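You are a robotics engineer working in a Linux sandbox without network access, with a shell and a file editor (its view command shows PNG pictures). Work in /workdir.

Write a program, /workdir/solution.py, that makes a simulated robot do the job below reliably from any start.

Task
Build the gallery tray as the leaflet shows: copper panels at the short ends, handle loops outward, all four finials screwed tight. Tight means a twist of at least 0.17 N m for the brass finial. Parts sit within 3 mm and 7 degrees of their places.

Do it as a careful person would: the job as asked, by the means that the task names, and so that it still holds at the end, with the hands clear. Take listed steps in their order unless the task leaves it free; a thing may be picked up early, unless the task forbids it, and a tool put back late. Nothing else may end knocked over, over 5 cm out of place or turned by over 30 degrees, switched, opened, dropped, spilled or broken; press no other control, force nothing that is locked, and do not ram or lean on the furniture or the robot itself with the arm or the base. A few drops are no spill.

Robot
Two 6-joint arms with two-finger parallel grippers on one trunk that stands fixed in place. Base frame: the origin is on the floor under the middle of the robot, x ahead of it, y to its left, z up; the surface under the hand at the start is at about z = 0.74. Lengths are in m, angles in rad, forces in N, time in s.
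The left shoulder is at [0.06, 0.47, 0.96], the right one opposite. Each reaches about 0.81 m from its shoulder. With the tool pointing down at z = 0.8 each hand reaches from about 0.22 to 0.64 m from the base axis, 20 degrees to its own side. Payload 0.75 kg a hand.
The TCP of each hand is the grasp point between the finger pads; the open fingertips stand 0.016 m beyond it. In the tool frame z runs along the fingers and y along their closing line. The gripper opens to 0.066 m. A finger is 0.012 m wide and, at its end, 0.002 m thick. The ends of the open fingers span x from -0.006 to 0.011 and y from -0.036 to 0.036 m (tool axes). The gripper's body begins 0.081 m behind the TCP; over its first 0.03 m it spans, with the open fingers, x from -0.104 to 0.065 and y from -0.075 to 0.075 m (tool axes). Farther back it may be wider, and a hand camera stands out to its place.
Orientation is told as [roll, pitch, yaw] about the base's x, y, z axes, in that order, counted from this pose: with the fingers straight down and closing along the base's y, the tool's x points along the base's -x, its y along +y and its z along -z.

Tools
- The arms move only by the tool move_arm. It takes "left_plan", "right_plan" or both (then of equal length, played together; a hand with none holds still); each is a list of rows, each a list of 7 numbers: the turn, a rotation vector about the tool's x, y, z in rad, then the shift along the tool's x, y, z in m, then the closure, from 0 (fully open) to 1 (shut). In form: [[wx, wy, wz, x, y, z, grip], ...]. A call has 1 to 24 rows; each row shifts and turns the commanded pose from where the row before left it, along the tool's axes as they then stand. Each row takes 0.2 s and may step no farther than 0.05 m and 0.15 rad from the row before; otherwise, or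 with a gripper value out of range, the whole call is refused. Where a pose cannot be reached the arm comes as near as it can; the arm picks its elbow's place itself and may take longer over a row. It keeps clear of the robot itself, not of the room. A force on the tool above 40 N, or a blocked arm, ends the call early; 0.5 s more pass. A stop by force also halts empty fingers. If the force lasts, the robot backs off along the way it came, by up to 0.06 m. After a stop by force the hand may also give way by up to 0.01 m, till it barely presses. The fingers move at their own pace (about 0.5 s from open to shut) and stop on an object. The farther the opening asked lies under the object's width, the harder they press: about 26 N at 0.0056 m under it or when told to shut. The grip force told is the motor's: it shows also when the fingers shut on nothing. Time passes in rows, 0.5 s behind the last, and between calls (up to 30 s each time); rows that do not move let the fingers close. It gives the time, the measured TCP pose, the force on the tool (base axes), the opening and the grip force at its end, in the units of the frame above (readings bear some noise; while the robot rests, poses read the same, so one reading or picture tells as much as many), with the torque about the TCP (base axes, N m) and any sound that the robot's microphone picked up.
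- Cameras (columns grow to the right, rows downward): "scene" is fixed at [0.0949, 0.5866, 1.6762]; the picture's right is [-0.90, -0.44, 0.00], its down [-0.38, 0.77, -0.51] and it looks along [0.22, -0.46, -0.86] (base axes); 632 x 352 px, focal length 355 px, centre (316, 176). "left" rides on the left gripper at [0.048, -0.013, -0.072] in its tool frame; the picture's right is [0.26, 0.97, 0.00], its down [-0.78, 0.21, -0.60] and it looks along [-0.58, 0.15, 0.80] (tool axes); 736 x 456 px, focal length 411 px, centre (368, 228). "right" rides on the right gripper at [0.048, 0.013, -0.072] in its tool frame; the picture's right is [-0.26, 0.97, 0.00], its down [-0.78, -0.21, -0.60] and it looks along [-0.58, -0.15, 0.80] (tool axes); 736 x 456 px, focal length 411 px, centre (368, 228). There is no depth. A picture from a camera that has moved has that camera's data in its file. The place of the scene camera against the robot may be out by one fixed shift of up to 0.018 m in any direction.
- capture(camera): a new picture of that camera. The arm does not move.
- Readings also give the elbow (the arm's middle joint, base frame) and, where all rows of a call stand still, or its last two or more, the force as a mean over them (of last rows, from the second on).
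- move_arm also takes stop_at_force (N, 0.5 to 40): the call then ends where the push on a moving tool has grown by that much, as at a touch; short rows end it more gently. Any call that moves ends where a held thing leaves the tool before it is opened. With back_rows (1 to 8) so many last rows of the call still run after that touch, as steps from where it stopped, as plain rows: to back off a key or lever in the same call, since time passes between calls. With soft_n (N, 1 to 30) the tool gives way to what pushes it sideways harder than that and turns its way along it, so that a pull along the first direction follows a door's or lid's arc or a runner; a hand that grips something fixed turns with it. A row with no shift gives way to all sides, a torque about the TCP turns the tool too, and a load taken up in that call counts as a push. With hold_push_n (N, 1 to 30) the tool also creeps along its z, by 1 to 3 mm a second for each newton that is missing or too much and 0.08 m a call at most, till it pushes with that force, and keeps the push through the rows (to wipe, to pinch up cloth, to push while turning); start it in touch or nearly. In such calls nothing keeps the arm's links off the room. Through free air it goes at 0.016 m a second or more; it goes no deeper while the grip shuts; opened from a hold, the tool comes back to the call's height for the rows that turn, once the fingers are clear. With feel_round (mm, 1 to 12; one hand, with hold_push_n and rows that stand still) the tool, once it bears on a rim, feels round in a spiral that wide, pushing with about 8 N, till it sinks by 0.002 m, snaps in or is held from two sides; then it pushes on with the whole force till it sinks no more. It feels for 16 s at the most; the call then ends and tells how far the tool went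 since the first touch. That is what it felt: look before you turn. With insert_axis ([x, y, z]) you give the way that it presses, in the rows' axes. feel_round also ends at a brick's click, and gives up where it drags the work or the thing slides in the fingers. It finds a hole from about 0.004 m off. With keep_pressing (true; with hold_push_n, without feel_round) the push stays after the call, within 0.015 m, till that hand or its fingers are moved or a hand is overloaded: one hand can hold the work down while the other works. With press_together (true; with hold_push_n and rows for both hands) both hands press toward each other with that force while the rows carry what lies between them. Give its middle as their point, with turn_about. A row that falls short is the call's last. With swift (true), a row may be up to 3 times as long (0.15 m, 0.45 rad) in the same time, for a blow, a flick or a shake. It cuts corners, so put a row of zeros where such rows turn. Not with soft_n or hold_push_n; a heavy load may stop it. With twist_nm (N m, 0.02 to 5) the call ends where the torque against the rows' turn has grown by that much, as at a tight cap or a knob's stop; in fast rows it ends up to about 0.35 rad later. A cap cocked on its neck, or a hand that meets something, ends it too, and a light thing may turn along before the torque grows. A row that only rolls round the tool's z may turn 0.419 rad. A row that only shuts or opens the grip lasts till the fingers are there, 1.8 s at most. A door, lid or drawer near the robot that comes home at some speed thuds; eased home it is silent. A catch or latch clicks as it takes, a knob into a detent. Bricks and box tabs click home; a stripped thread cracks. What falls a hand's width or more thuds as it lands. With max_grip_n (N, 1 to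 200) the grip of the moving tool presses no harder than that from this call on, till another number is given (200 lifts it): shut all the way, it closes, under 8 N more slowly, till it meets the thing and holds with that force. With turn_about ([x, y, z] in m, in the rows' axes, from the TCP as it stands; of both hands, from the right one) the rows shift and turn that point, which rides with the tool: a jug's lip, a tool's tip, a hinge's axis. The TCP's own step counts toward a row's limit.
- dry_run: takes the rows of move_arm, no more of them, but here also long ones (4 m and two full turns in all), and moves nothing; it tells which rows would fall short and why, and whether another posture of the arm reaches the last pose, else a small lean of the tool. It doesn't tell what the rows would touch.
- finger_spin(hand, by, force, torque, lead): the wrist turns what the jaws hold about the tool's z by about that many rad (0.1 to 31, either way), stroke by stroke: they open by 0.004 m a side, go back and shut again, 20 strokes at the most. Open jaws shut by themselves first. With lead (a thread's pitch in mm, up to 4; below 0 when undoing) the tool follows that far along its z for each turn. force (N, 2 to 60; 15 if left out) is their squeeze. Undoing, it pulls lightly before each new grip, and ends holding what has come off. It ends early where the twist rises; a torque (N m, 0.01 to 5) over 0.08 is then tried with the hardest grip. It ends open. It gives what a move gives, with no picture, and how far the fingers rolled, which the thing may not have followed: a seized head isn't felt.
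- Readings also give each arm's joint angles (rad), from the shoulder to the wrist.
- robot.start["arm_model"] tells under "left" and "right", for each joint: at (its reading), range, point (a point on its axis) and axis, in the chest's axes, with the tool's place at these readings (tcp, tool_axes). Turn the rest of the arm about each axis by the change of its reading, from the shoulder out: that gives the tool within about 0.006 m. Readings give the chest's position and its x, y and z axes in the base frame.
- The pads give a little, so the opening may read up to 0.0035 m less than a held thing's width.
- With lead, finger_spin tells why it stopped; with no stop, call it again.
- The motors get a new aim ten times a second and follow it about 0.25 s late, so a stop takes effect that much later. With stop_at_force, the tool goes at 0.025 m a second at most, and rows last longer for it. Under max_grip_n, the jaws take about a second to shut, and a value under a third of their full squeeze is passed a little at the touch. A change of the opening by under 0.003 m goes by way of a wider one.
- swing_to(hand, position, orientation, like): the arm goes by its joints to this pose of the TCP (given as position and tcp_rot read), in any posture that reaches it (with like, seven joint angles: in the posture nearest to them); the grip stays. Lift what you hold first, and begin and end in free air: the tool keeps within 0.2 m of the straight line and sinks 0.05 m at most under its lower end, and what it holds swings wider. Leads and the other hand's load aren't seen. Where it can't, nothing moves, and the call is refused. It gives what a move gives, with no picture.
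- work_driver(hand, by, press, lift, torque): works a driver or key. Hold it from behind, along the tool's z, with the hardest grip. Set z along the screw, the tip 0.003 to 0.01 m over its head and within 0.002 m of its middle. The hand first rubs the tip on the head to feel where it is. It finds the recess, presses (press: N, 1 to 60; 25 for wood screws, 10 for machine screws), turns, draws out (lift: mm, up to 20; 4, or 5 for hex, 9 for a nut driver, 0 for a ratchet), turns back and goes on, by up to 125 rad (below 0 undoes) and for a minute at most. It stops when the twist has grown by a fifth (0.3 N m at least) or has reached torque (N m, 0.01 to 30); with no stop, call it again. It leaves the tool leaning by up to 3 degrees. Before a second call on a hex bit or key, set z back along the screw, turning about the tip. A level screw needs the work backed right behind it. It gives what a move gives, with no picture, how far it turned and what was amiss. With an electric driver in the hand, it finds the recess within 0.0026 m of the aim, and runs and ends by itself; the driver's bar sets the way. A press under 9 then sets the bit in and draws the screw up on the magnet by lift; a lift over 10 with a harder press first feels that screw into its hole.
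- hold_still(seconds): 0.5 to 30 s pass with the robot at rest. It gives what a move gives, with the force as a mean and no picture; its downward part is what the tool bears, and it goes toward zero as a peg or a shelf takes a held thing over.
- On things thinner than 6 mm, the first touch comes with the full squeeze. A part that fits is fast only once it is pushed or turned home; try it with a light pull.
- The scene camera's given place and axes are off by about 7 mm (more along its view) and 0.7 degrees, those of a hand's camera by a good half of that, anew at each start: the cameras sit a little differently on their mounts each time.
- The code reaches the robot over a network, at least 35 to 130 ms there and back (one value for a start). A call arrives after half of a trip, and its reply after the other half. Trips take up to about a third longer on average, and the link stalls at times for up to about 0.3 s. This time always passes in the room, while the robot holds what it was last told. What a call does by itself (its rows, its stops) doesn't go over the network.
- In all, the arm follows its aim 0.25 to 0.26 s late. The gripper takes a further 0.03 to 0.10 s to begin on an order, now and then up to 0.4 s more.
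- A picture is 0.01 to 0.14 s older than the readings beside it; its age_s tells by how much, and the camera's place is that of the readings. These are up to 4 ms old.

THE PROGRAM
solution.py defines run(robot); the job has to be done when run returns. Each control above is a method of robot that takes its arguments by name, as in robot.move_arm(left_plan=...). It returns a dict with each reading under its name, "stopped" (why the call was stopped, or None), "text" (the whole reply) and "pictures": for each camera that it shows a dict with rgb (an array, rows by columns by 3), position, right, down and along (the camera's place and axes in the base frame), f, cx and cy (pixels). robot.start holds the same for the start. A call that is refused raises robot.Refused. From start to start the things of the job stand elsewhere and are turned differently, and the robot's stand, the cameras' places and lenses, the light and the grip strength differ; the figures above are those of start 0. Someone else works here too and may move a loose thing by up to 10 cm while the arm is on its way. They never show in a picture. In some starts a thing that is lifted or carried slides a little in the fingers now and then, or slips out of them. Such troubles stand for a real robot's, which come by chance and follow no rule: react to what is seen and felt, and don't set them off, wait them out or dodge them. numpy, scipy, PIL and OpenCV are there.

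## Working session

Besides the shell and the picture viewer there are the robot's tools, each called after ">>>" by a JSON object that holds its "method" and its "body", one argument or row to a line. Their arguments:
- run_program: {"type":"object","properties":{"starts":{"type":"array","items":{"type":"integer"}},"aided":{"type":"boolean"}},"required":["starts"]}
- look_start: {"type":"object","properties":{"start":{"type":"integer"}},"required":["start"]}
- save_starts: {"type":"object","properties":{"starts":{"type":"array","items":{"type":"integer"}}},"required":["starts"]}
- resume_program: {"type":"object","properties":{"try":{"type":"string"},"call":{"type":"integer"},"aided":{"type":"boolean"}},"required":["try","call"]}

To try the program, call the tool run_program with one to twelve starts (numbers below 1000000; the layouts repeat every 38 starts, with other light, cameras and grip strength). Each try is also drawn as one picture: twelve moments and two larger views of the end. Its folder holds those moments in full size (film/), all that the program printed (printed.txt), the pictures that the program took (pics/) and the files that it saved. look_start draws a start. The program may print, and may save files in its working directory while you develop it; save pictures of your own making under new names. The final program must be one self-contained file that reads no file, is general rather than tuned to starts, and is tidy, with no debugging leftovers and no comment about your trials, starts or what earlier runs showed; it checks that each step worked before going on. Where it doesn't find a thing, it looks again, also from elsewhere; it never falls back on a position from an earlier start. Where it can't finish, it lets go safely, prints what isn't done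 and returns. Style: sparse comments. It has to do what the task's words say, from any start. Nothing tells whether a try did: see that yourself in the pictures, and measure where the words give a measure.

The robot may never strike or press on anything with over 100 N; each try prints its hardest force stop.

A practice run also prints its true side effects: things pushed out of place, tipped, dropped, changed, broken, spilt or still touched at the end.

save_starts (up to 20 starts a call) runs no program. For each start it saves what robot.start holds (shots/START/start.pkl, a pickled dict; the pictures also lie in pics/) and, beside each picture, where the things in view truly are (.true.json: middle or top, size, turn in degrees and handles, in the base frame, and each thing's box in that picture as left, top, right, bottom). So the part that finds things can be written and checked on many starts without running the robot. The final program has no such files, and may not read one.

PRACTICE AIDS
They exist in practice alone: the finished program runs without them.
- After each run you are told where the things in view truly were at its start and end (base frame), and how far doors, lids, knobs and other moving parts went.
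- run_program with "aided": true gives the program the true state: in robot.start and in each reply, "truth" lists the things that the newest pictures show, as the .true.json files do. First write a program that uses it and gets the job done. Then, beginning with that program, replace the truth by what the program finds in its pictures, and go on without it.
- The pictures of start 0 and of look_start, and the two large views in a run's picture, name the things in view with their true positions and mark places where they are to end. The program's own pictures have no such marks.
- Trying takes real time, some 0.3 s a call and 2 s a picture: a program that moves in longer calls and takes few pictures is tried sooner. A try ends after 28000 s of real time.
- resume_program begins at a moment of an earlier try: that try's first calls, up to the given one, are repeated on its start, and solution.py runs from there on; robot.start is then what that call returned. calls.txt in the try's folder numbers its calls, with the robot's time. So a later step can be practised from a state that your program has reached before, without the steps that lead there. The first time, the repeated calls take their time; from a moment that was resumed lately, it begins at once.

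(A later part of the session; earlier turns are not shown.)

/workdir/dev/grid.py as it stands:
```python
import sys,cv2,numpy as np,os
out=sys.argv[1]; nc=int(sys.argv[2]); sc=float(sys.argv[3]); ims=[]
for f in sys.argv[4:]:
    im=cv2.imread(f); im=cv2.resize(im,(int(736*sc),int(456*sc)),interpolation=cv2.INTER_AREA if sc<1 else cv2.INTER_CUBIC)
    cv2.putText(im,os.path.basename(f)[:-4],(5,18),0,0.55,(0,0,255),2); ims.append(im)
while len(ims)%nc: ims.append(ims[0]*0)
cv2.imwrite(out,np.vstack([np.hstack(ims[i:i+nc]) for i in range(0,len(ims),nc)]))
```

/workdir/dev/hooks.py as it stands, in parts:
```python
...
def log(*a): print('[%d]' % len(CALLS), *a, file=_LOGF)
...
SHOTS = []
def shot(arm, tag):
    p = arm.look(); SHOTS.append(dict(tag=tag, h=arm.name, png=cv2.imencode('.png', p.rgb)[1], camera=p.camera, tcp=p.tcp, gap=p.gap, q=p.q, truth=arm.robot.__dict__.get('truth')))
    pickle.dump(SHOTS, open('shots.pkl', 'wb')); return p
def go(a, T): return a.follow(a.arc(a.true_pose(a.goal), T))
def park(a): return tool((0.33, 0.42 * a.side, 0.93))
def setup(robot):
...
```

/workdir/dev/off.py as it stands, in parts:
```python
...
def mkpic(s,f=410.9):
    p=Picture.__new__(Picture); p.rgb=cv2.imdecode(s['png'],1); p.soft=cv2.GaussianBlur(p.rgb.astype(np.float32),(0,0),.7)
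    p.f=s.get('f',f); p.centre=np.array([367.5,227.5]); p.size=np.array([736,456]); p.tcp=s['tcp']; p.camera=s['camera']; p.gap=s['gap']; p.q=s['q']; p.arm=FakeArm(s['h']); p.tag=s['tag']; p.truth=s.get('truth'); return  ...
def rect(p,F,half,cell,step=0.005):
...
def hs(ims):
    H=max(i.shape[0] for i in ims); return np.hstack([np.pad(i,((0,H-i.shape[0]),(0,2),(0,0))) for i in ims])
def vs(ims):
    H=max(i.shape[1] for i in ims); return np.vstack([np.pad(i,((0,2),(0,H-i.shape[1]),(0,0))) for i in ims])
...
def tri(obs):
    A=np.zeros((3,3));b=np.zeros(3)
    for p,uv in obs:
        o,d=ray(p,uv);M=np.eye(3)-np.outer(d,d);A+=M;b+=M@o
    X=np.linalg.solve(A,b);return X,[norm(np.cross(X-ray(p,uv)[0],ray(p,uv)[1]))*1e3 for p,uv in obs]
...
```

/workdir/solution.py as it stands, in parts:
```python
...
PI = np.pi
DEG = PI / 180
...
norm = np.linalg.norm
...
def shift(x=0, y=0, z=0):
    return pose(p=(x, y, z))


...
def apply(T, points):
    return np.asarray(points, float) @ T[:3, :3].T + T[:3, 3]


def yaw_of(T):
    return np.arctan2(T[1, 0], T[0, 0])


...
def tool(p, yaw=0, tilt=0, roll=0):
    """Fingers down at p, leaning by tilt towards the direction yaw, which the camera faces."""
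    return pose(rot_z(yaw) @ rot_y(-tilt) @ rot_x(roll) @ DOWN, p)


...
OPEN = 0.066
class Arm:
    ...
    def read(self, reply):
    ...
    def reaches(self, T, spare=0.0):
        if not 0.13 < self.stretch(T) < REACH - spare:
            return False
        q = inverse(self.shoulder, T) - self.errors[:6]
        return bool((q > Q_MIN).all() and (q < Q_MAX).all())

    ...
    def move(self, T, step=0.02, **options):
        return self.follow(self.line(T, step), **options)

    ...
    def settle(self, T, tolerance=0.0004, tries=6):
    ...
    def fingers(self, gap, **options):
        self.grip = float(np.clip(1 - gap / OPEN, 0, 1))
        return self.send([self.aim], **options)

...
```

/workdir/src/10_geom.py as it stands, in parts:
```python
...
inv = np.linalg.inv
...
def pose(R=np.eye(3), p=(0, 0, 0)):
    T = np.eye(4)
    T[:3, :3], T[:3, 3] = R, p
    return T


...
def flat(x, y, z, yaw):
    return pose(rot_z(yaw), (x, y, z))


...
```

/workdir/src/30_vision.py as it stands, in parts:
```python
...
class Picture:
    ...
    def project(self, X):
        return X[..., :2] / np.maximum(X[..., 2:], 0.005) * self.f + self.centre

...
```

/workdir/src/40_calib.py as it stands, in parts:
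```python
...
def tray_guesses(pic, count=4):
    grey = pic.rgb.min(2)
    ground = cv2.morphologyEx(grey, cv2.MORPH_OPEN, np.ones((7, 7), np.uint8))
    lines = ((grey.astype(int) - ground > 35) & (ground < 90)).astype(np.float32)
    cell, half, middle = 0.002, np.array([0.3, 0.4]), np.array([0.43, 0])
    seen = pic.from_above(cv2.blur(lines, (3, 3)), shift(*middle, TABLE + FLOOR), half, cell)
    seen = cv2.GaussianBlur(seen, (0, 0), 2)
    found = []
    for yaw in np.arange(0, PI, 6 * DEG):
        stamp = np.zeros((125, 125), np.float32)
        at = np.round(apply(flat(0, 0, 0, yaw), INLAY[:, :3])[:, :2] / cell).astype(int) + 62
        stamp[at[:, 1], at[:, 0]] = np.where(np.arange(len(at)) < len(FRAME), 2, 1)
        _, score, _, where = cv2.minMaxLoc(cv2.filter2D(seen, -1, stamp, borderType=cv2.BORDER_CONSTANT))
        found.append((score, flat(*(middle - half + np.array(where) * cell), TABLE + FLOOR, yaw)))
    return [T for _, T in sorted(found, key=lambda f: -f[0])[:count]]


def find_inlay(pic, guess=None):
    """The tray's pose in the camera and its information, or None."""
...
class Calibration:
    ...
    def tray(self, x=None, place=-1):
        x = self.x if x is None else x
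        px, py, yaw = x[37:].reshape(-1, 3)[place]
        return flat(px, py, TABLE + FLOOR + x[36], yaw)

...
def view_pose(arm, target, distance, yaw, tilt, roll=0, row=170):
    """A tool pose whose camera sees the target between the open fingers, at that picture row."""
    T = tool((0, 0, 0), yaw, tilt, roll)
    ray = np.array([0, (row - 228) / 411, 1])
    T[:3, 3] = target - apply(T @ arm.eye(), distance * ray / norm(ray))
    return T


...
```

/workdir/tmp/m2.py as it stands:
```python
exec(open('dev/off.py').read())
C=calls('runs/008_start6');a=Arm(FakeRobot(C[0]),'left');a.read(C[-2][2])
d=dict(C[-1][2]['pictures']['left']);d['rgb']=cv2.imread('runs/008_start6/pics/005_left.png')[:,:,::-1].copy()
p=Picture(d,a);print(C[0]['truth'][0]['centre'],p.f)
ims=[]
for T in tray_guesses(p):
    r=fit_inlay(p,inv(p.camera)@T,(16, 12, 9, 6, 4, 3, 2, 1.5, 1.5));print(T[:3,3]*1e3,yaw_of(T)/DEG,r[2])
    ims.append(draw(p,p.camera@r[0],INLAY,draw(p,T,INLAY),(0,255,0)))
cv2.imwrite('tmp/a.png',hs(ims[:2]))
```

View /workdir/tmp/a.png

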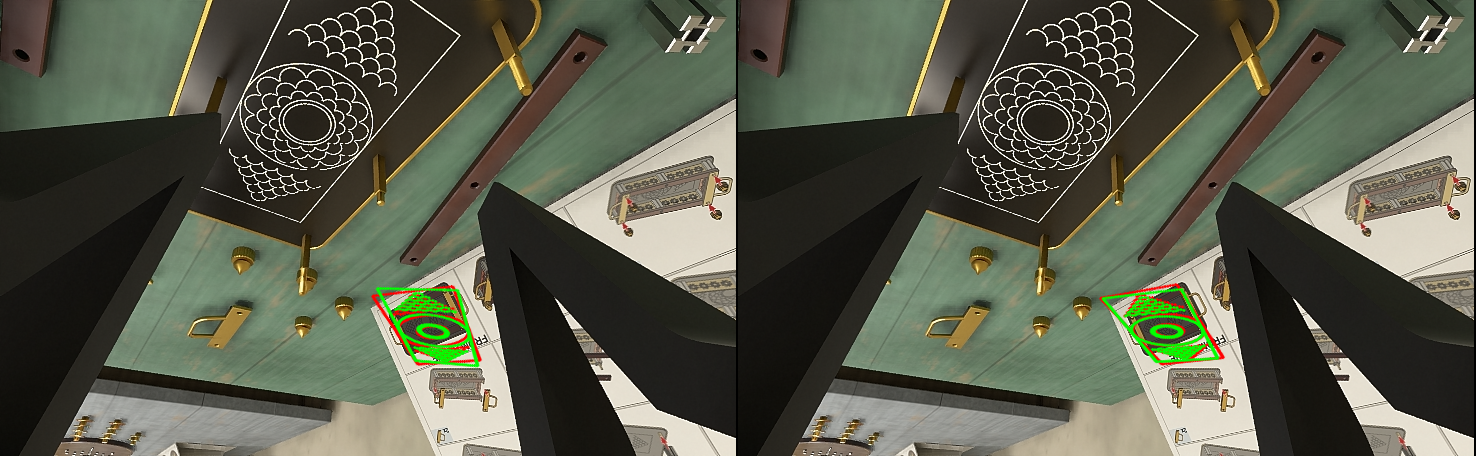

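```bash
cd /workdir; export OMP_NUM_THREADS=1; python3 - <<'E'
s=open('src/40_calib.py').read()
s=s.replace("""    lines = ((grey.astype(int) - ground > 35) & (ground < 90)).astype(np.float32)
""","""    paper = cv2.dilate(ground, np.ones((25, 25), np.uint8)) > 150
    lines = ((grey.astype(int) - ground > 35) & (ground < 90) & ~paper).astype(np.float32)
""")
open('src/40_calib.py','w').write(s)
E
python3 tmp/m2.py
cat > dev/e6.py <<'E'
def run(robot):
    truth=robot.start['truth']
    robot,(L,R),cal=setup(robot);W=cal.tray();pickle.dump((W,L.errors,R.errors,L.mount,R.mount),open('cal.pkl','wb'))
    mode={436:0,362:1,373:2}[round(truth[0]['centre'][0]*1000)]
    def orbit(a,c,tag,views):
        for d,y,t in views:
            T=view_pose(a,np.array(c),d,y*DEG,t*DEG,row=170)
            if a.reaches(T):
                go(a,shift(z=max(0,.88-T[2,3]))@T);a.move(T);shot(a,tag);a.move(shift(z=max(0,.88-T[2,3]))@T)
            else: log('unreach',tag,d,y,t)
    if mode==1:
        orbit(L,apply(W,(.125,.0625,.035)),'stud',((.15,-90,20),(.15,-45,10),(.15,-90,-15)))
        orbit(L,apply(W,(0,.0625,.03)),'mid',((.16,-45,15),(.15,0,10)))
        go(L,park(L))
        # the left gripper as seen by the right camera
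        for yaw in (0,90,-90):
            go(L,tool((.33,.15,.90),yaw*DEG))
            for g in ((.066,.02,0) if yaw else (.02,)):
                L.fingers(g)
                for z in (.93,.99):
                    T=view_pose(R,np.array([.33,.15,z]),.30,85*DEG,42*DEG,row=150);log(R.reaches(T),T[:3,3])
                    if R.reaches(T): go(R,T);shot(R,'grip');SHOTS[-1]['other']=(L.tcp,L.gap)
        L.fingers(OPEN);go(R,park(R));go(L,park(L));shot(L,'end')
    if mode==2:
        a=L;T=tool(apply(W,(.125,.0625,.034)),yaw_of(W)-PI)
        go(a,shift(z=.07)@T);a.fingers(.03);a.move(T,.01);a.settle(T,.001);shot(a,'stud');a.fingers(0);log('stud gap',a.gap)
        for i in range(1,8):
            a.move(shift(y=-.01*i)@T,.005);log('drag',(a.tcp-T)[:3,3]*1e3,a.force,a.gap)
        a.fingers(.03);a.move(shift(z=.09)@a.tcp);a.fingers(OPEN);shot(a,'after');go(a,park(a))
E
cat src/[1-4]*.py dev/hooks.py dev/e6.py > solution.py
cat > dev/lay.py <<'E'
import json,glob,numpy as np,cv2
def things(n):
    o=[]
    for f in glob.glob('/workdir/shots/%d/**/*.true.json'%n,recursive=True):
        j=json.load(open(f));j=j if isinstance(j,list) else j.get('things',j)
        for t in j:
            if not any(t['name']==u['name'] and np.linalg.norm(np.subtract(t['centre'],u['centre']))<.003 for u in o):o.append(t)
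    return o
E
python3 -c "
exec(open('dev/lay.py').read())
for t in things(6):print(t['name'],t['centre'],t['yaw'])"
```

```text
[0.373, 0.003, 0.777] 410.9
[358.  10. 750.] 90.00000000000001 464
[360.   8. 750.] 96.0 464
[360.  10. 750.] 84.0 464
[360.   8. 750.] 102.0 462
oblong tray [0.373, 0.003, 0.777] -90.0
grooved post [0.235, 0.47, 0.76] -168.0
grooved post [0.326, 0.474, 0.76] 47.0
grooved post [0.532, 0.29, 0.76] -63.0
grooved post [0.51, 0.188, 0.76] 120.0
grooved post [0.431, 0.515, 0.76] 87.0
grooved post [0.266, 0.202, 0.76] -128.0
brass panel [0.43, 0.42, 0.772] 2.0
brass panel [0.432, 0.348, 0.772] 2.0
brass panel [0.433, 0.312, 0.772] 2.0
brass panel [0.435, 0.24, 0.772] 2.0
copper panel [0.431, 0.384, 0.772] 2.0
copper panel [0.434, 0.276, 0.772] 2.0
wooden rail [0.21, 0.08, 0.744] -94.0
wooden rail [0.524, 0.02, 0.744] -76.0
loop handle [0.26, -0.247, 0.752] -148.0
```

```bash
cd /workdir; sed -i 's/for i in range(1,8):/for i in range(1,7):/; s/shift(y=-.01\*i)@T/shift(y=.0105*i,x=.002*i)@T/' dev/e6.py; cat src/[1-4]*.py dev/hooks.py dev/e6.py > solution.py
```

```text
(no output)
```

>>> {"method": "run_program", "body": {
  "starts": [3,6],
  "aided": true
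}}

```text
start 3: the program ran to its end; ended at 147 s after 105 calls; force stops 0; side effects: none; picture: runs/009_start3/film.png
truly, at the start (base frame, m): oblong tray middle [0.362, 0.023, 0.777], turned -96.0 degrees; grooved post middle [0.389, 0.212, 0.76], turned 123.0 degrees; grooved post middle [0.455, 0.236, 0.76], turned -144.0 degrees; grooved post middle [0.334, 0.344, 0.76], turned -171.0 degrees; grooved post middle [0.462, 0.558, 0.76], turned -79.0 degrees; grooved post middle [0.335, 0.46, 0.76], turned 116.0 degrees; brass panel middle [0.491, 0.467, 0.772], turned -16.0 degrees; brass panel middle [0.472, 0.398, 0.772], turned -16.0 degrees; brass panel middle [0.462, 0.363, 0.772], turned -16.0 degrees; brass panel middle [0.443, 0.294, 0.772], turned -16.0 degrees; copper panel middle [0.481, 0.432, 0.772], turned -16.0 degrees; copper panel middle [0.452, 0.328, 0.772], turned -16.0 degrees; wooden rail middle [0.207, 0.053, 0.744], turned -89.0 degrees; wooden rail middle [0.509, -0.078, 0.744], turned 94.0 degrees; loop handle middle [0.257, -0.184, 0.752], turned -87.0 degrees; loop handle middle [0.348, -0.347, 0.752], turned 172.0 degrees
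truly, at the end (base frame, m): oblong tray middle [0.362, 0.023, 0.777], turned -96.0 degrees; grooved post middle [0.389, 0.212, 0.76], turned 123.0 degrees; grooved post middle [0.455, 0.236, 0.76], turned -144.0 degrees; grooved post middle [0.334, 0.344, 0.76], turned -171.0 degrees; grooved post middle [0.462, 0.558, 0.76], turned -79.0 degrees; grooved post middle [0.335, 0.46, 0.76], turned 116.0 degrees; brass panel middle [0.491, 0.467, 0.772], turned -16.0 degrees; brass panel middle [0.472, 0.398, 0.772], turned -16.0 degrees; brass panel middle [0.462, 0.363, 0.772], turned -16.0 degrees; brass panel middle [0.443, 0.294, 0.772], turned -16.0 degrees; copper panel middle [0.481, 0.432, 0.772], turned -16.0 degrees; copper panel middle [0.452, 0.328, 0.772], turned -16.0 degrees; wooden rail middle [0.509, -0.078, 0.744], turned 94.0 degrees; loop handle middle [0.257, -0.184, 0.752], turned -87.0 degrees; loop handle middle [0.348, -0.347, 0.752], turned 172.0 degrees; brass finial middle [0.419, -0.35, 0.754], turned -102.0 degrees

start 6: the program ran to its end; ended at 93 s after 58 calls; force stops 0; side effects: none; picture: runs/009_start6/film.png
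truly, at the start (base frame, m): oblong tray middle [0.373, 0.003, 0.777], turned -90.0 degrees; grooved post middle [0.235, 0.47, 0.76], turned -168.0 degrees; grooved post middle [0.326, 0.474, 0.76], turned 47.0 degrees; grooved post middle [0.532, 0.29, 0.76], turned -63.0 degrees; grooved post middle [0.51, 0.188, 0.76], turned 120.0 degrees; grooved post middle [0.431, 0.515, 0.76], turned 87.0 degrees; grooved post middle [0.266, 0.202, 0.76], turned -128.0 degrees; brass panel middle [0.43, 0.42, 0.772], turned 2.0 degrees; brass panel middle [0.432, 0.348, 0.772], turned 2.0 degrees; brass panel middle [0.433, 0.312, 0.772], turned 2.0 degrees; brass panel middle [0.435, 0.24, 0.772], turned 2.0 degrees; copper panel middle [0.431, 0.384, 0.772], turned 2.0 degrees; copper panel middle [0.434, 0.276, 0.772], turned 2.0 degrees; wooden rail middle [0.21, 0.08, 0.744], turned -94.0 degrees; wooden rail middle [0.524, 0.02, 0.744], turned -76.0 degrees; loop handle middle [0.26, -0.247, 0.752], turned -148.0 degrees
truly, at the end (base frame, m): oblong tray middle [0.37, 0.057, 0.777], turned -95.0 degrees; grooved post middle [0.235, 0.47, 0.76], turned -168.0 degrees; grooved post middle [0.326, 0.474, 0.76], turned 47.0 degrees; grooved post middle [0.532, 0.29, 0.76], turned -63.0 degrees; grooved post middle [0.51, 0.188, 0.76], turned 120.0 degrees; grooved post middle [0.431, 0.515, 0.76], turned 87.0 degrees; grooved post middle [0.266, 0.202, 0.76], turned -128.0 degrees; brass panel middle [0.43, 0.42, 0.772], turned 2.0 degrees; brass panel middle [0.432, 0.348, 0.772], turned 2.0 degrees; brass panel middle [0.433, 0.312, 0.772], turned 2.0 degrees; brass panel middle [0.435, 0.24, 0.772], turned 2.0 degrees; copper panel middle [0.431, 0.384,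 0.772], turned 2.0 degrees; copper panel middle [0.434, 0.276, 0.772], turned 2.0 degrees; wooden rail middle [0.21, 0.08, 0.744], turned -94.0 degrees; wooden rail middle [0.524, 0.02, 0.744], turned -76.0 degrees; loop handle middle [0.26, -0.247, 0.752], turned -148.0 degrees
```

```bash
cd /workdir; export OMP_NUM_THREADS=1; tail -9 runs/009_start6/log.txt; tail -18 runs/009_start3/log.txt | cut -c1-150; cat > dev/dump.py <<'E'
import pickle,cv2,sys,os,shutil
S=pickle.load(open(sys.argv[1]+'/shots.pkl','rb'));shutil.rmtree('tmp/s',ignore_errors=True);os.makedirs('tmp/s')
for i,s in enumerate(S): cv2.imwrite('tmp/s/%03d_%s.png'%(i,s['tag']),cv2.imdecode(s['png'],1)[:,:,::-1])
E
python3 dev/dump.py runs/009_start3; ls tmp/s | grep -v cal | tr '\n' ' '; rm tmp/a.png; python3 dev/grid.py tmp/a.png 3 .8 $(ls tmp/s/* | grep -v cal | head -15)
```

```text
[39] right True [ 0.84  0.63  1.3   0.09  0.97 -2.26] 159.3 [   1.66  377.05    2.88 1554.35  377.45    3.24 1554.73] 0.09
[39] [-10.27  -3.06  -2.83  23.07  -2.5  -47.37   0.    -0.27  -0.54  -5.17  -0.9    0.    -0.18   0.49   0.12  -0.07  -0.15   1.97]
[47] stud gap 0.006
[48] drag [ 0.43  6.66 -0.71] [ 4.  -6.4 -0.7] 0.0064
[49] drag [ 1.87 16.86 -0.63] [ 1.9 -6.1  0. ] 0.0064
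[50] drag [ 3.61 27.44 -0.61] [ 2.5 -6.1 -0.9] 0.0064
[51] drag [ 4.8  38.4  -0.56] [ 1.8 -5.  -0.2] 0.0064
[52] drag [ 6.83 48.46 -0.89] [ 1.3 -5.4  1. ] 0.0064
[53] drag [ 8.37 58.65 -0.55] [ 1.5 -5.9 -0.8] 0.0064
[35] right True [ 0.83  0.31  1.78  0.41  0.88 -0.42] 151.5 [  -0.87  358.14   22.72 1456.12] 0.1
[37] right True [ 1.07  0.86  0.81 -0.24  1.53 -1.3 ] 176.6 [  -0.85  358.22   22.92 1455.96] 0.1
[39] right True [ 0.86  0.64  1.27  0.13  0.97 -2.28] 201.1 [  -0.64  358.08   23.06 1455.39] 0.1
[39] [  7.91  -4.03  -1.92 -15.48  14.8  -27.44   0.     0.02   0.88   0.06   1.52   0.     3.63   5.16   3.52   3.79  -0.05   5.29]
[64] True [ 0.29 -0.04  1.03]
[66] True [ 0.29 -0.04  1.09]
[70] True [ 0.29 -0.04  1.03]
[72] True [ 0.29 -0.04  1.09]
[75] True [ 0.29 -0.04  1.03]
[77] True [ 0.29 -0.04  1.09]
[80] True [ 0.29 -0.04  1.03]
[82] True [ 0.29 -0.04  1.09]
[87] True [ 0.29 -0.04  1.03]
[89] True [ 0.29 -0.04  1.09]
[92] True [ 0.29 -0.04  1.03]
[94] True [ 0.29 -0.04  1.09]
[97] True [ 0.29 -0.04  1.03]
[99] True [ 0.29 -0.04  1.09]
016_stud.png 017_stud.png 018_stud.png 019_mid.png 020_mid.png 021_grip.png 022_grip.png 023_grip.png 024_grip.png 025_grip.png 026_grip.png 027_grip.png 028_grip.png 029_grip.png 030_grip.png 031_grip.png 032_grip.png 033_grip.png 034_grip.png 035_end.png 
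```

View /workdir/tmp/a.png

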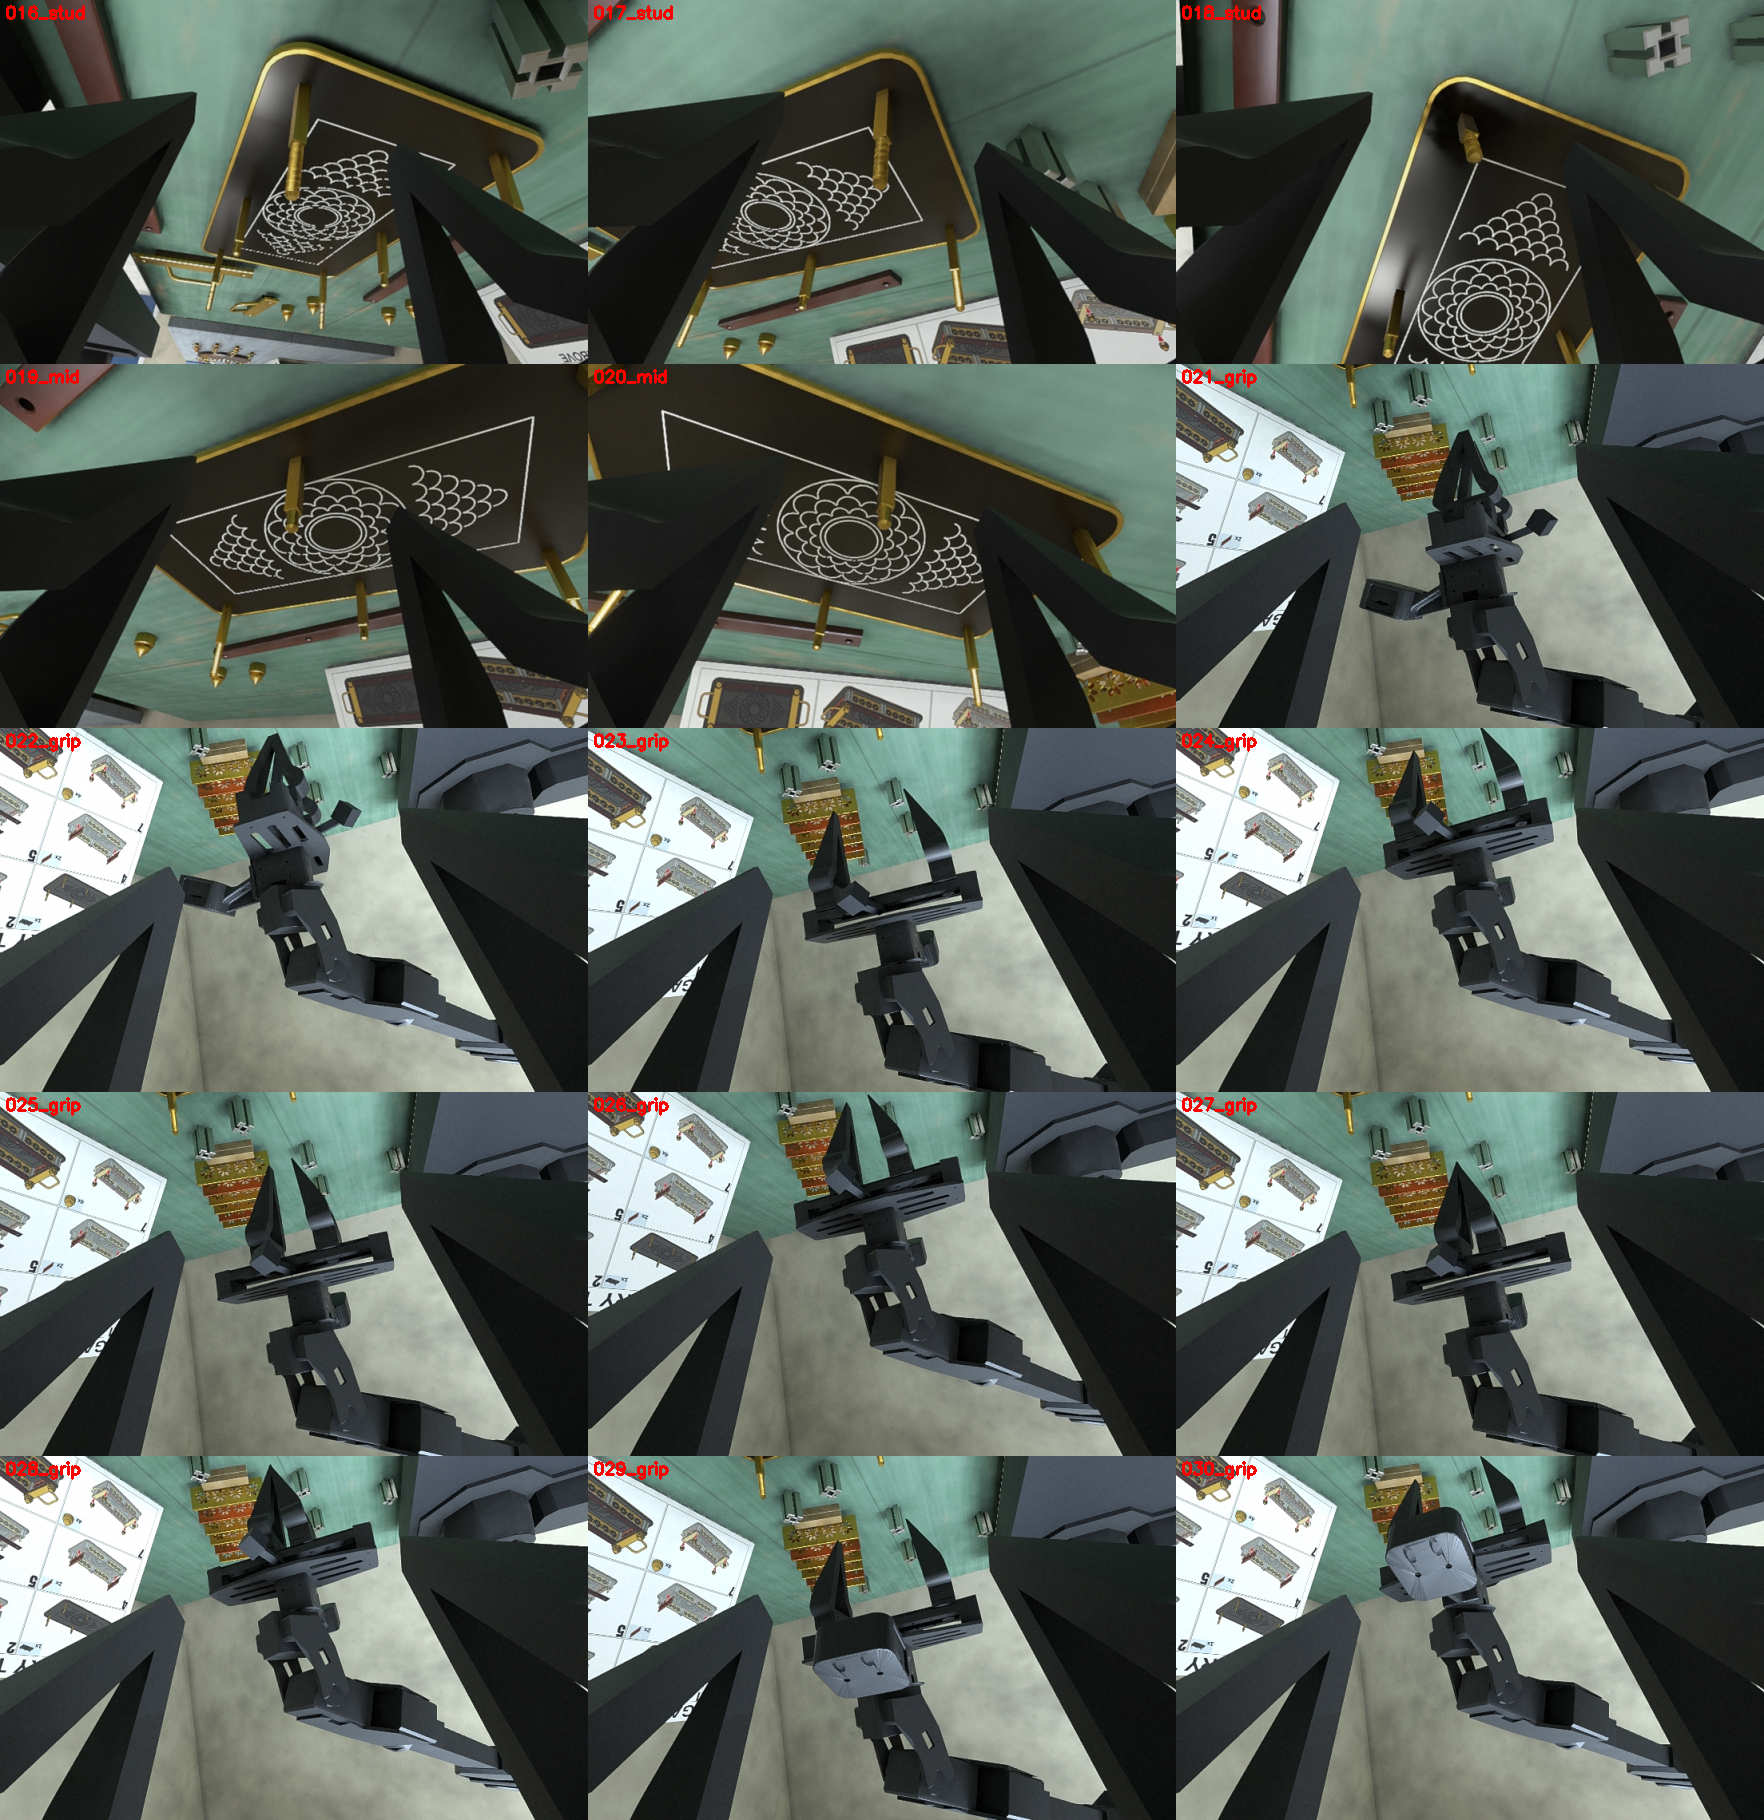

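```bash
cd /workdir; export OMP_NUM_THREADS=1; cat > tmp/m3.py <<'E'
exec(open('dev/off.py').read())
raw=pickle.load(open('runs/009_start3/shots.pkl','rb'));S=[mkpic(s) for s in raw]
W=pickle.load(open('runs/009_start3/cal.pkl','rb'))[0]
def side(p,c,half,cell,step):
    d=c-p.camera[:3,3];d[2]=0;d/=norm(d);x=np.cross(d,[0,0,1]);return rect(p,pose(np.c_[x,[0,0,-1],np.cross(x,[0,0,-1])],c),half,cell,step)
ims=[]
for i,s in((16,.125),(17,.125),(19,0),(20,0)):
    T,H=find_inlay(S[i],W);Wi=S[i].camera@T;S[i].camera=inv(T)
    ims.append(side(S[i],np.array([s,.0625,.04]),(.01,.044),.00011,.004))
Lt,g=raw[21]['other']
ims.append(rect(S[21],Lt@pose(np.c_[[1,0,0],[0,0,1],[0,-1,0]],(0,-.005,-.1)),(.12,.13),.00033,.02))
Lt,g=raw[23]['other']
ims.append(rect(S[23],Lt@pose(np.c_[[0,1,0],[0,0,1],[1,0,0]],(0.01,0,-.1)),(.09,.13),.00033,.02))
ims[-1]=(255*(ims[-1]/255.)**.6).astype(np.uint8);ims[-2]=(255*(ims[-2]/255.)**.6).astype(np.uint8)
cv2.imwrite('tmp/a.png',hs(ims))
E
rm tmp/a.png; python3 tmp/m3.py | cut -c1-260
```

```text
(no output)
```

View /workdir/tmp/a.png

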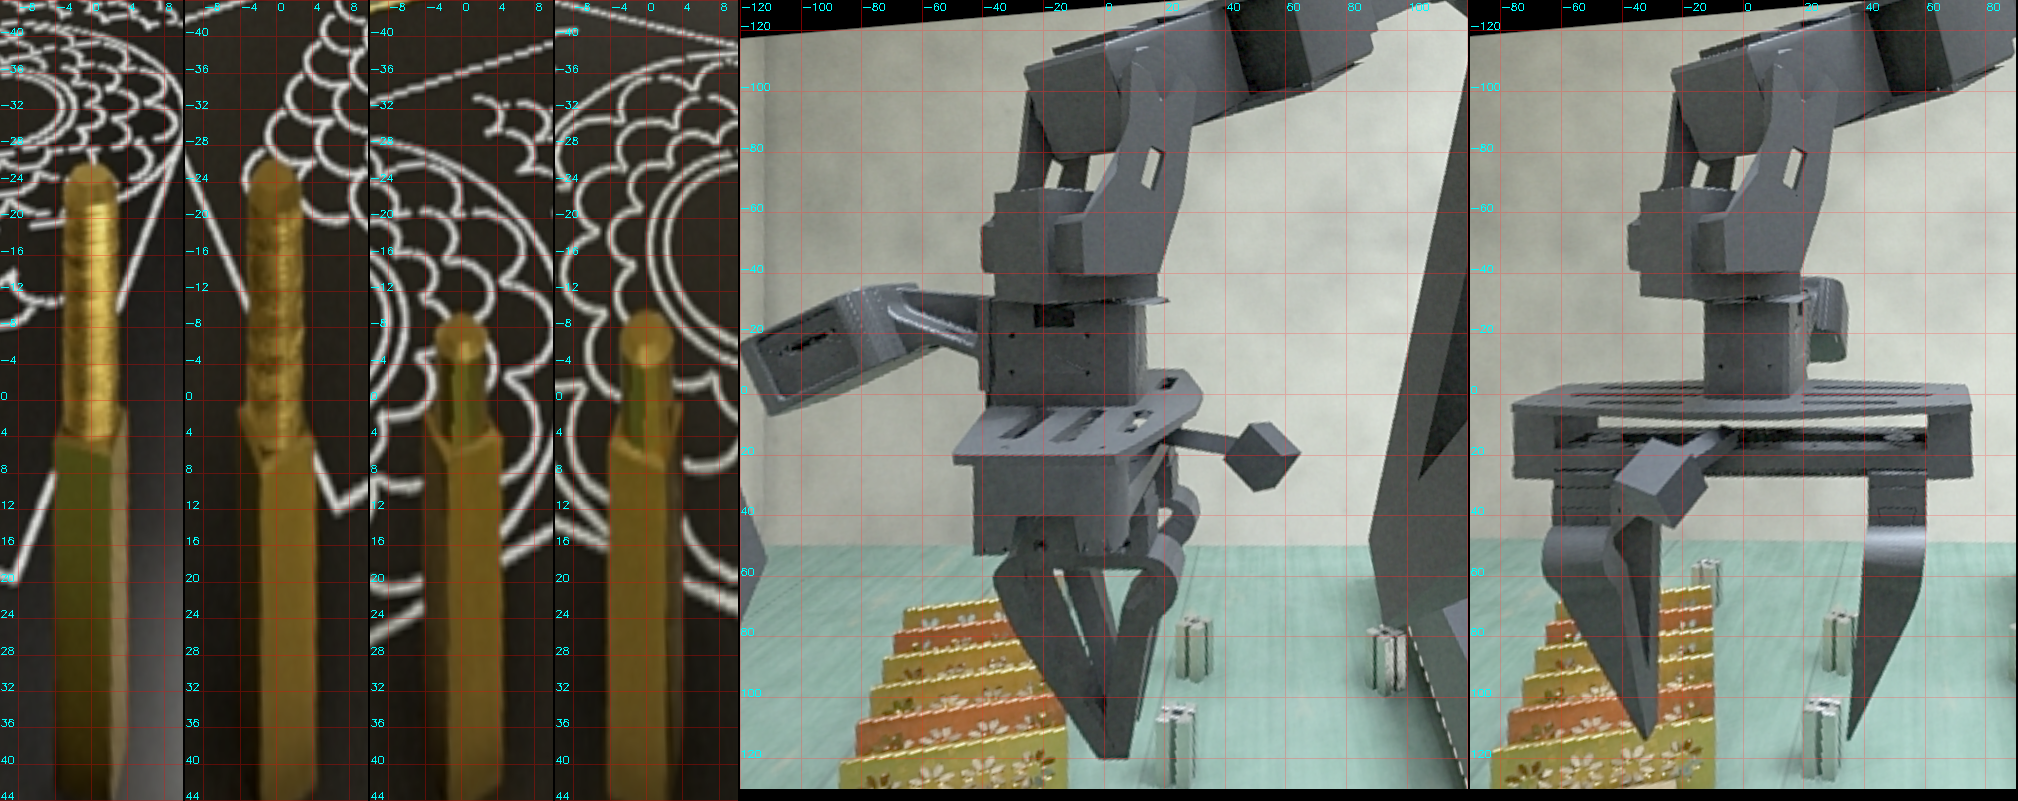

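```bash
cd /workdir; export OMP_NUM_THREADS=1; cat > tmp/m4.py <<'E'
exec(open('dev/off.py').read())
S=[mkpic(s) for s in pickle.load(open('runs/008_start0/shots.pkl','rb'))]
def ony(p,uv,y):
    E=inv(p.tcp)@p.camera;d=E[:3,:3]@np.r_[(np.array(uv)-p.centre)/p.f,1];o=E[:3,3];return (o+d*(y-o[1])/d[1])*1e3
for uv in((259,127),(257,162),(100,455)):print(ony(S[16],uv,-.033))
for uv in((515,190),(499,219),(546,455)):print(ony(S[16],uv,.033))
for uv in((211,165),(229,199),(170,455)):print(ony(S[31],uv,-.033))
for uv in((496,90),(498,133),(668,455)):print(ony(S[31],uv,.033))
F=[np.array(f)*1e-3 for f in([(8,0,16.5),(8,2,16.5),(-2.5,0,16.5),(-2.5,2,16.5),(15,4,-27),(15,20,-27),(-33,0,-42),(-33,24,-42),(5,2,-55),(5,26,-55),(-25,0,-58)],
 [(x,u,z) for x,z,a in((15,-27,4),(22,-35,6),(24.5,-43,7),(24,-51,7),(19,-57,6),(8,-75,6),(-10,-75,6)) for u in(a,min(27,a+19))])]
ims=[]
for i in(46,47,48,49,50,51,52,53):
    p=S[i];im=np.ascontiguousarray((255*(p.rgb[:,:,::-1]/255.)**.6).astype(np.uint8))
    for s in(1,-1):
        for f in F:
            uv=p.project(apply(inv(p.camera)@p.tcp,(f+[0,p.gap/2,0])*[1,s,1]));cv2.polylines(im,[cv2.convexHull(uv.astype(np.int32))],1,(0,0,255),1)
    ims.append(cv2.resize(im,None,fx=.65,fy=.65,interpolation=cv2.INTER_AREA))
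cv2.imwrite('tmp/a.png',vs([hs(ims[:4]),hs(ims[4:])]))
# handle
X,e=tri([(S[33],(190,573-456)),(S[36],(966-736,1134-912))]);print(X*1e3,e)
for o in([(33,(546,23)),(34,(432,221))],[(35,(248,210)),(36,(230,222))],[(33,(546,23)),(36,(230,222))],[(33,(546,23)),(35,(248,210))]):print(tri([(S[i],u) for i,u in o])[0]*1e3)
ims=[]
for z in(.752,.7605):
    ims.append(hs([rect(S[i],flat(.338,-.352,z,-17*DEG),(.082,.06),.00035,.01) for i in(33,34,35,36)]))
cv2.imwrite('tmp/b.png',vs(ims))
E
rm tmp/a.png tmp/b.png; python3 tmp/m4.py | cut -c1-260
```

```text
[  7.75 -33.    17.74]
[ -3.66 -33.    20.82]
[  4.86 -33.   -56.45]
[ 8.81 33.   14.77]
[-0.6  33.   14.61]
[-13.55  33.   -41.01]
[  7.54 -33.    16.89]
[ -2.09 -33.    16.5 ]
[-14.33 -33.   -39.33]
[ 9.   33.   14.88]
[-1.36 33.   16.14]
[ -7.37  33.   -50.1 ]
[ 336.37 -361.17  860.96] [np.float64(21.532305819782536), np.float64(21.532305819782543)]
[ 397.7  -371.74  755.5 ]
[ 396.23 -371.34  758.27]
[ 398.11 -370.66  753.83]
[ 397.72 -370.43  757.53]
```

View /workdir/tmp/a.png

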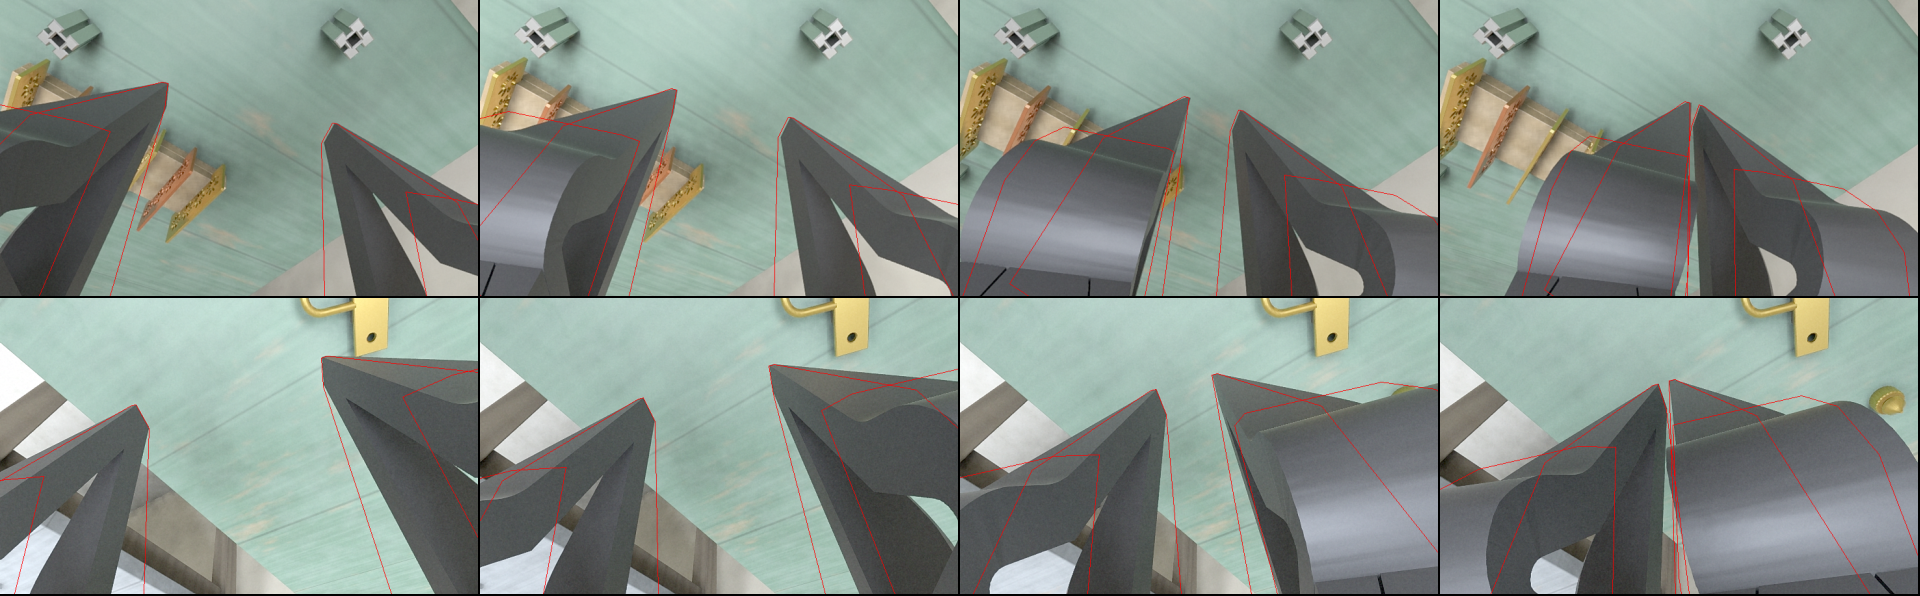

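View /workdir/tmp/b.png

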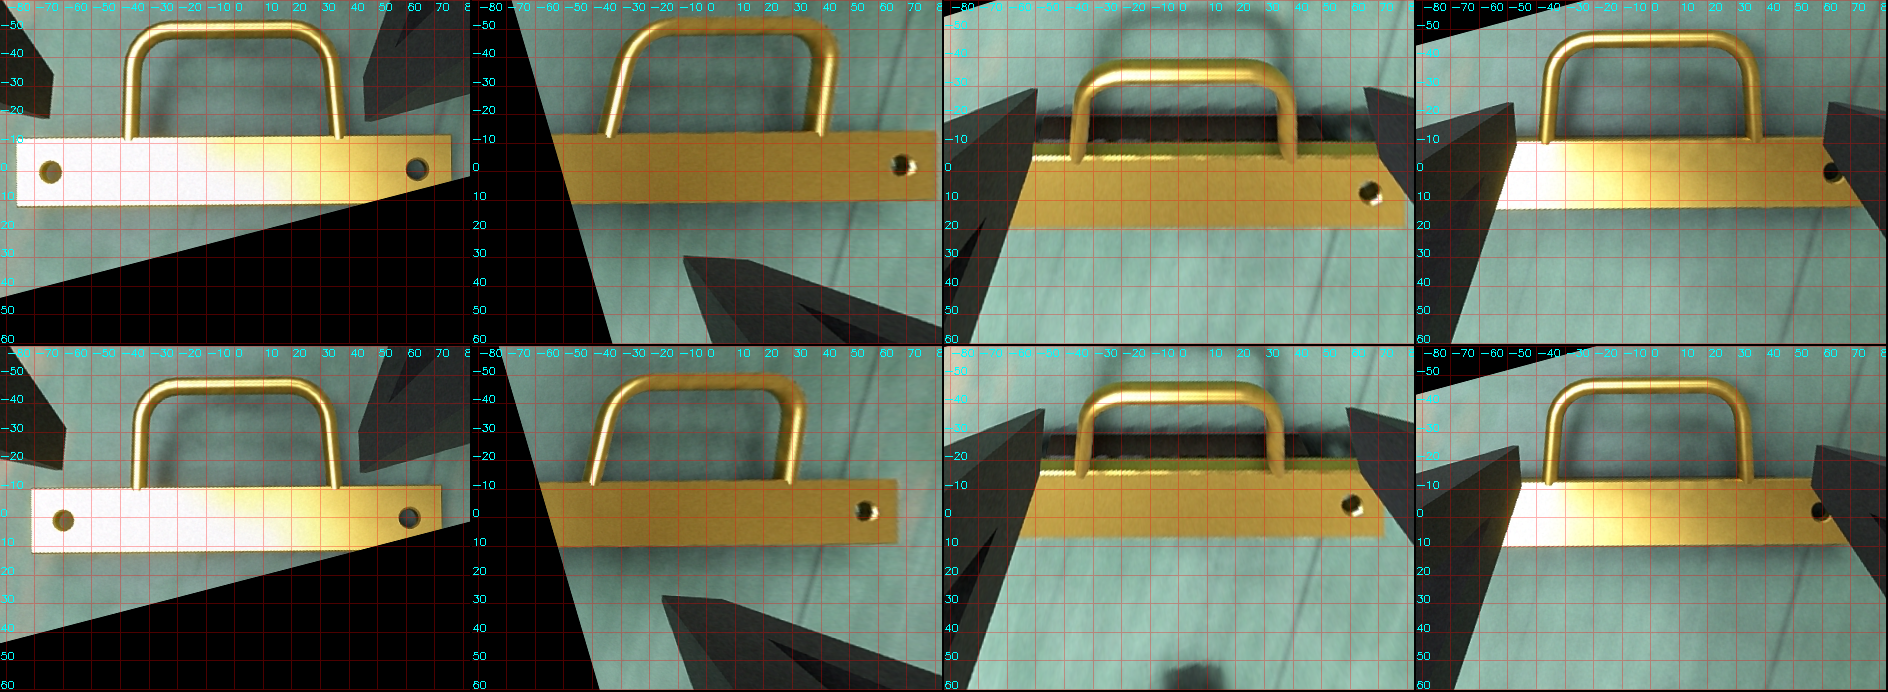

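```bash
cd /workdir; cat dev/cal3.py | head -70; ls runs/007_start3 runs/007_start3/pics | head -20; ls tmp/*.pkl
```

```text
from vis0 import *
from scipy.optimize import least_squares
np.set_printoptions(precision=1,suppress=True,linewidth=200)
def grav(h,q):
    A=Rz(q[0]);B=A@Ry(q[1]);C=B@Ry(q[2]);D=C@Rz(q[3]);R=D@Ry(q[4])@Rz(q[5])
    e=B@[.06,0,.3];w=e+C[:,2]*.3;c=w+R@[-.01,0,.09];g=np.array([0,0,-9.8])
    t=lambda ax,o,ms: sum(m*np.cross(p-o,g)@ax for m,p in ms)
    ms=[(.8,e*.65),(.75,e+C[:,2]*.18),(.75,c)]
    return np.array([0,t(A[:,1],0,ms),t(A[:,1],e,ms[1:]),t(C[:,2],w,ms[2:]),t(D[:,1],w,ms[2:]),t(R[:,2],w,ms[2:])])
import sys
for s in ['006_start3','006_start6','006_start9','006_start24']:
  LOG=pickle.load(open(f'runs/{s}/log.pkl','rb'));F=pickle.load(open(f'runs/{s}/fit.pkl','rb'))
  for h in('left','right'):
    V=[(LOG[i],T,H,W) for i,T,H,W in F if LOG[i]['h']==h and quality(Pic(LOG[i]['pic']),T)[0]>250]
    Q=np.array([ik(h,pose(e['r'],h)) for e,*_ in V]);QC=np.array([ik(h,e['cmd']) for e,*_ in V]);G=np.array([grav(h,q) for q in Q])
    M=inv(pose(V[0][0]['r'],h))@Pic(V[0][0]['pic']).T
    def dq(x):
        W=SE(p=x[:3])@V[0][3]@SE(Rz(x[3]));X=SE(ex(x[4:7]),x[7:10])@M
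        return np.array([ik(h,W@inv(v[1])@inv(X)) for v in V])-Q
    def res(x): return np.r_[((dq(x)-x[10:16]-x[16:22]*G)/[1,1,1,4,4,4]).ravel()*1e3,x[:10]/[.0003,.0003,.002,.005,.007,.007,.007,.004,.004,.004],x[10:]/.1]
    r=least_squares(res,np.zeros(22),loss='soft_l1',x_scale=.01);x=r.x
    print(s,h,'tray',x[:4]*1e3,'mount',x[4:10]*1e3,'off',x[10:16]*1e3,'k',x[16:]*1e3,'rms',(dq(x)-x[10:16]-x[16:22]*G).std(0)*1e3)
    if s=='006_start6' and h=='left':
        for v,d,g,q,qc in list(zip(V,dq(x),G,Q,QC))[:36]: print(v[0]['tag'],d*1e3,'G*10',g[1:]*10,'lag',((qc-q)*1e3).round())
runs/007_start3:
calls.txt
film
film.png
out.pkl
pics
printed.txt
solution.py

runs/007_start3/pics:
000_left.json
000_left.png
000_right.json
000_right.png
000_scene.json
000_scene.pngls: cannot access 'tmp/*.pkl': No such file or directory
```

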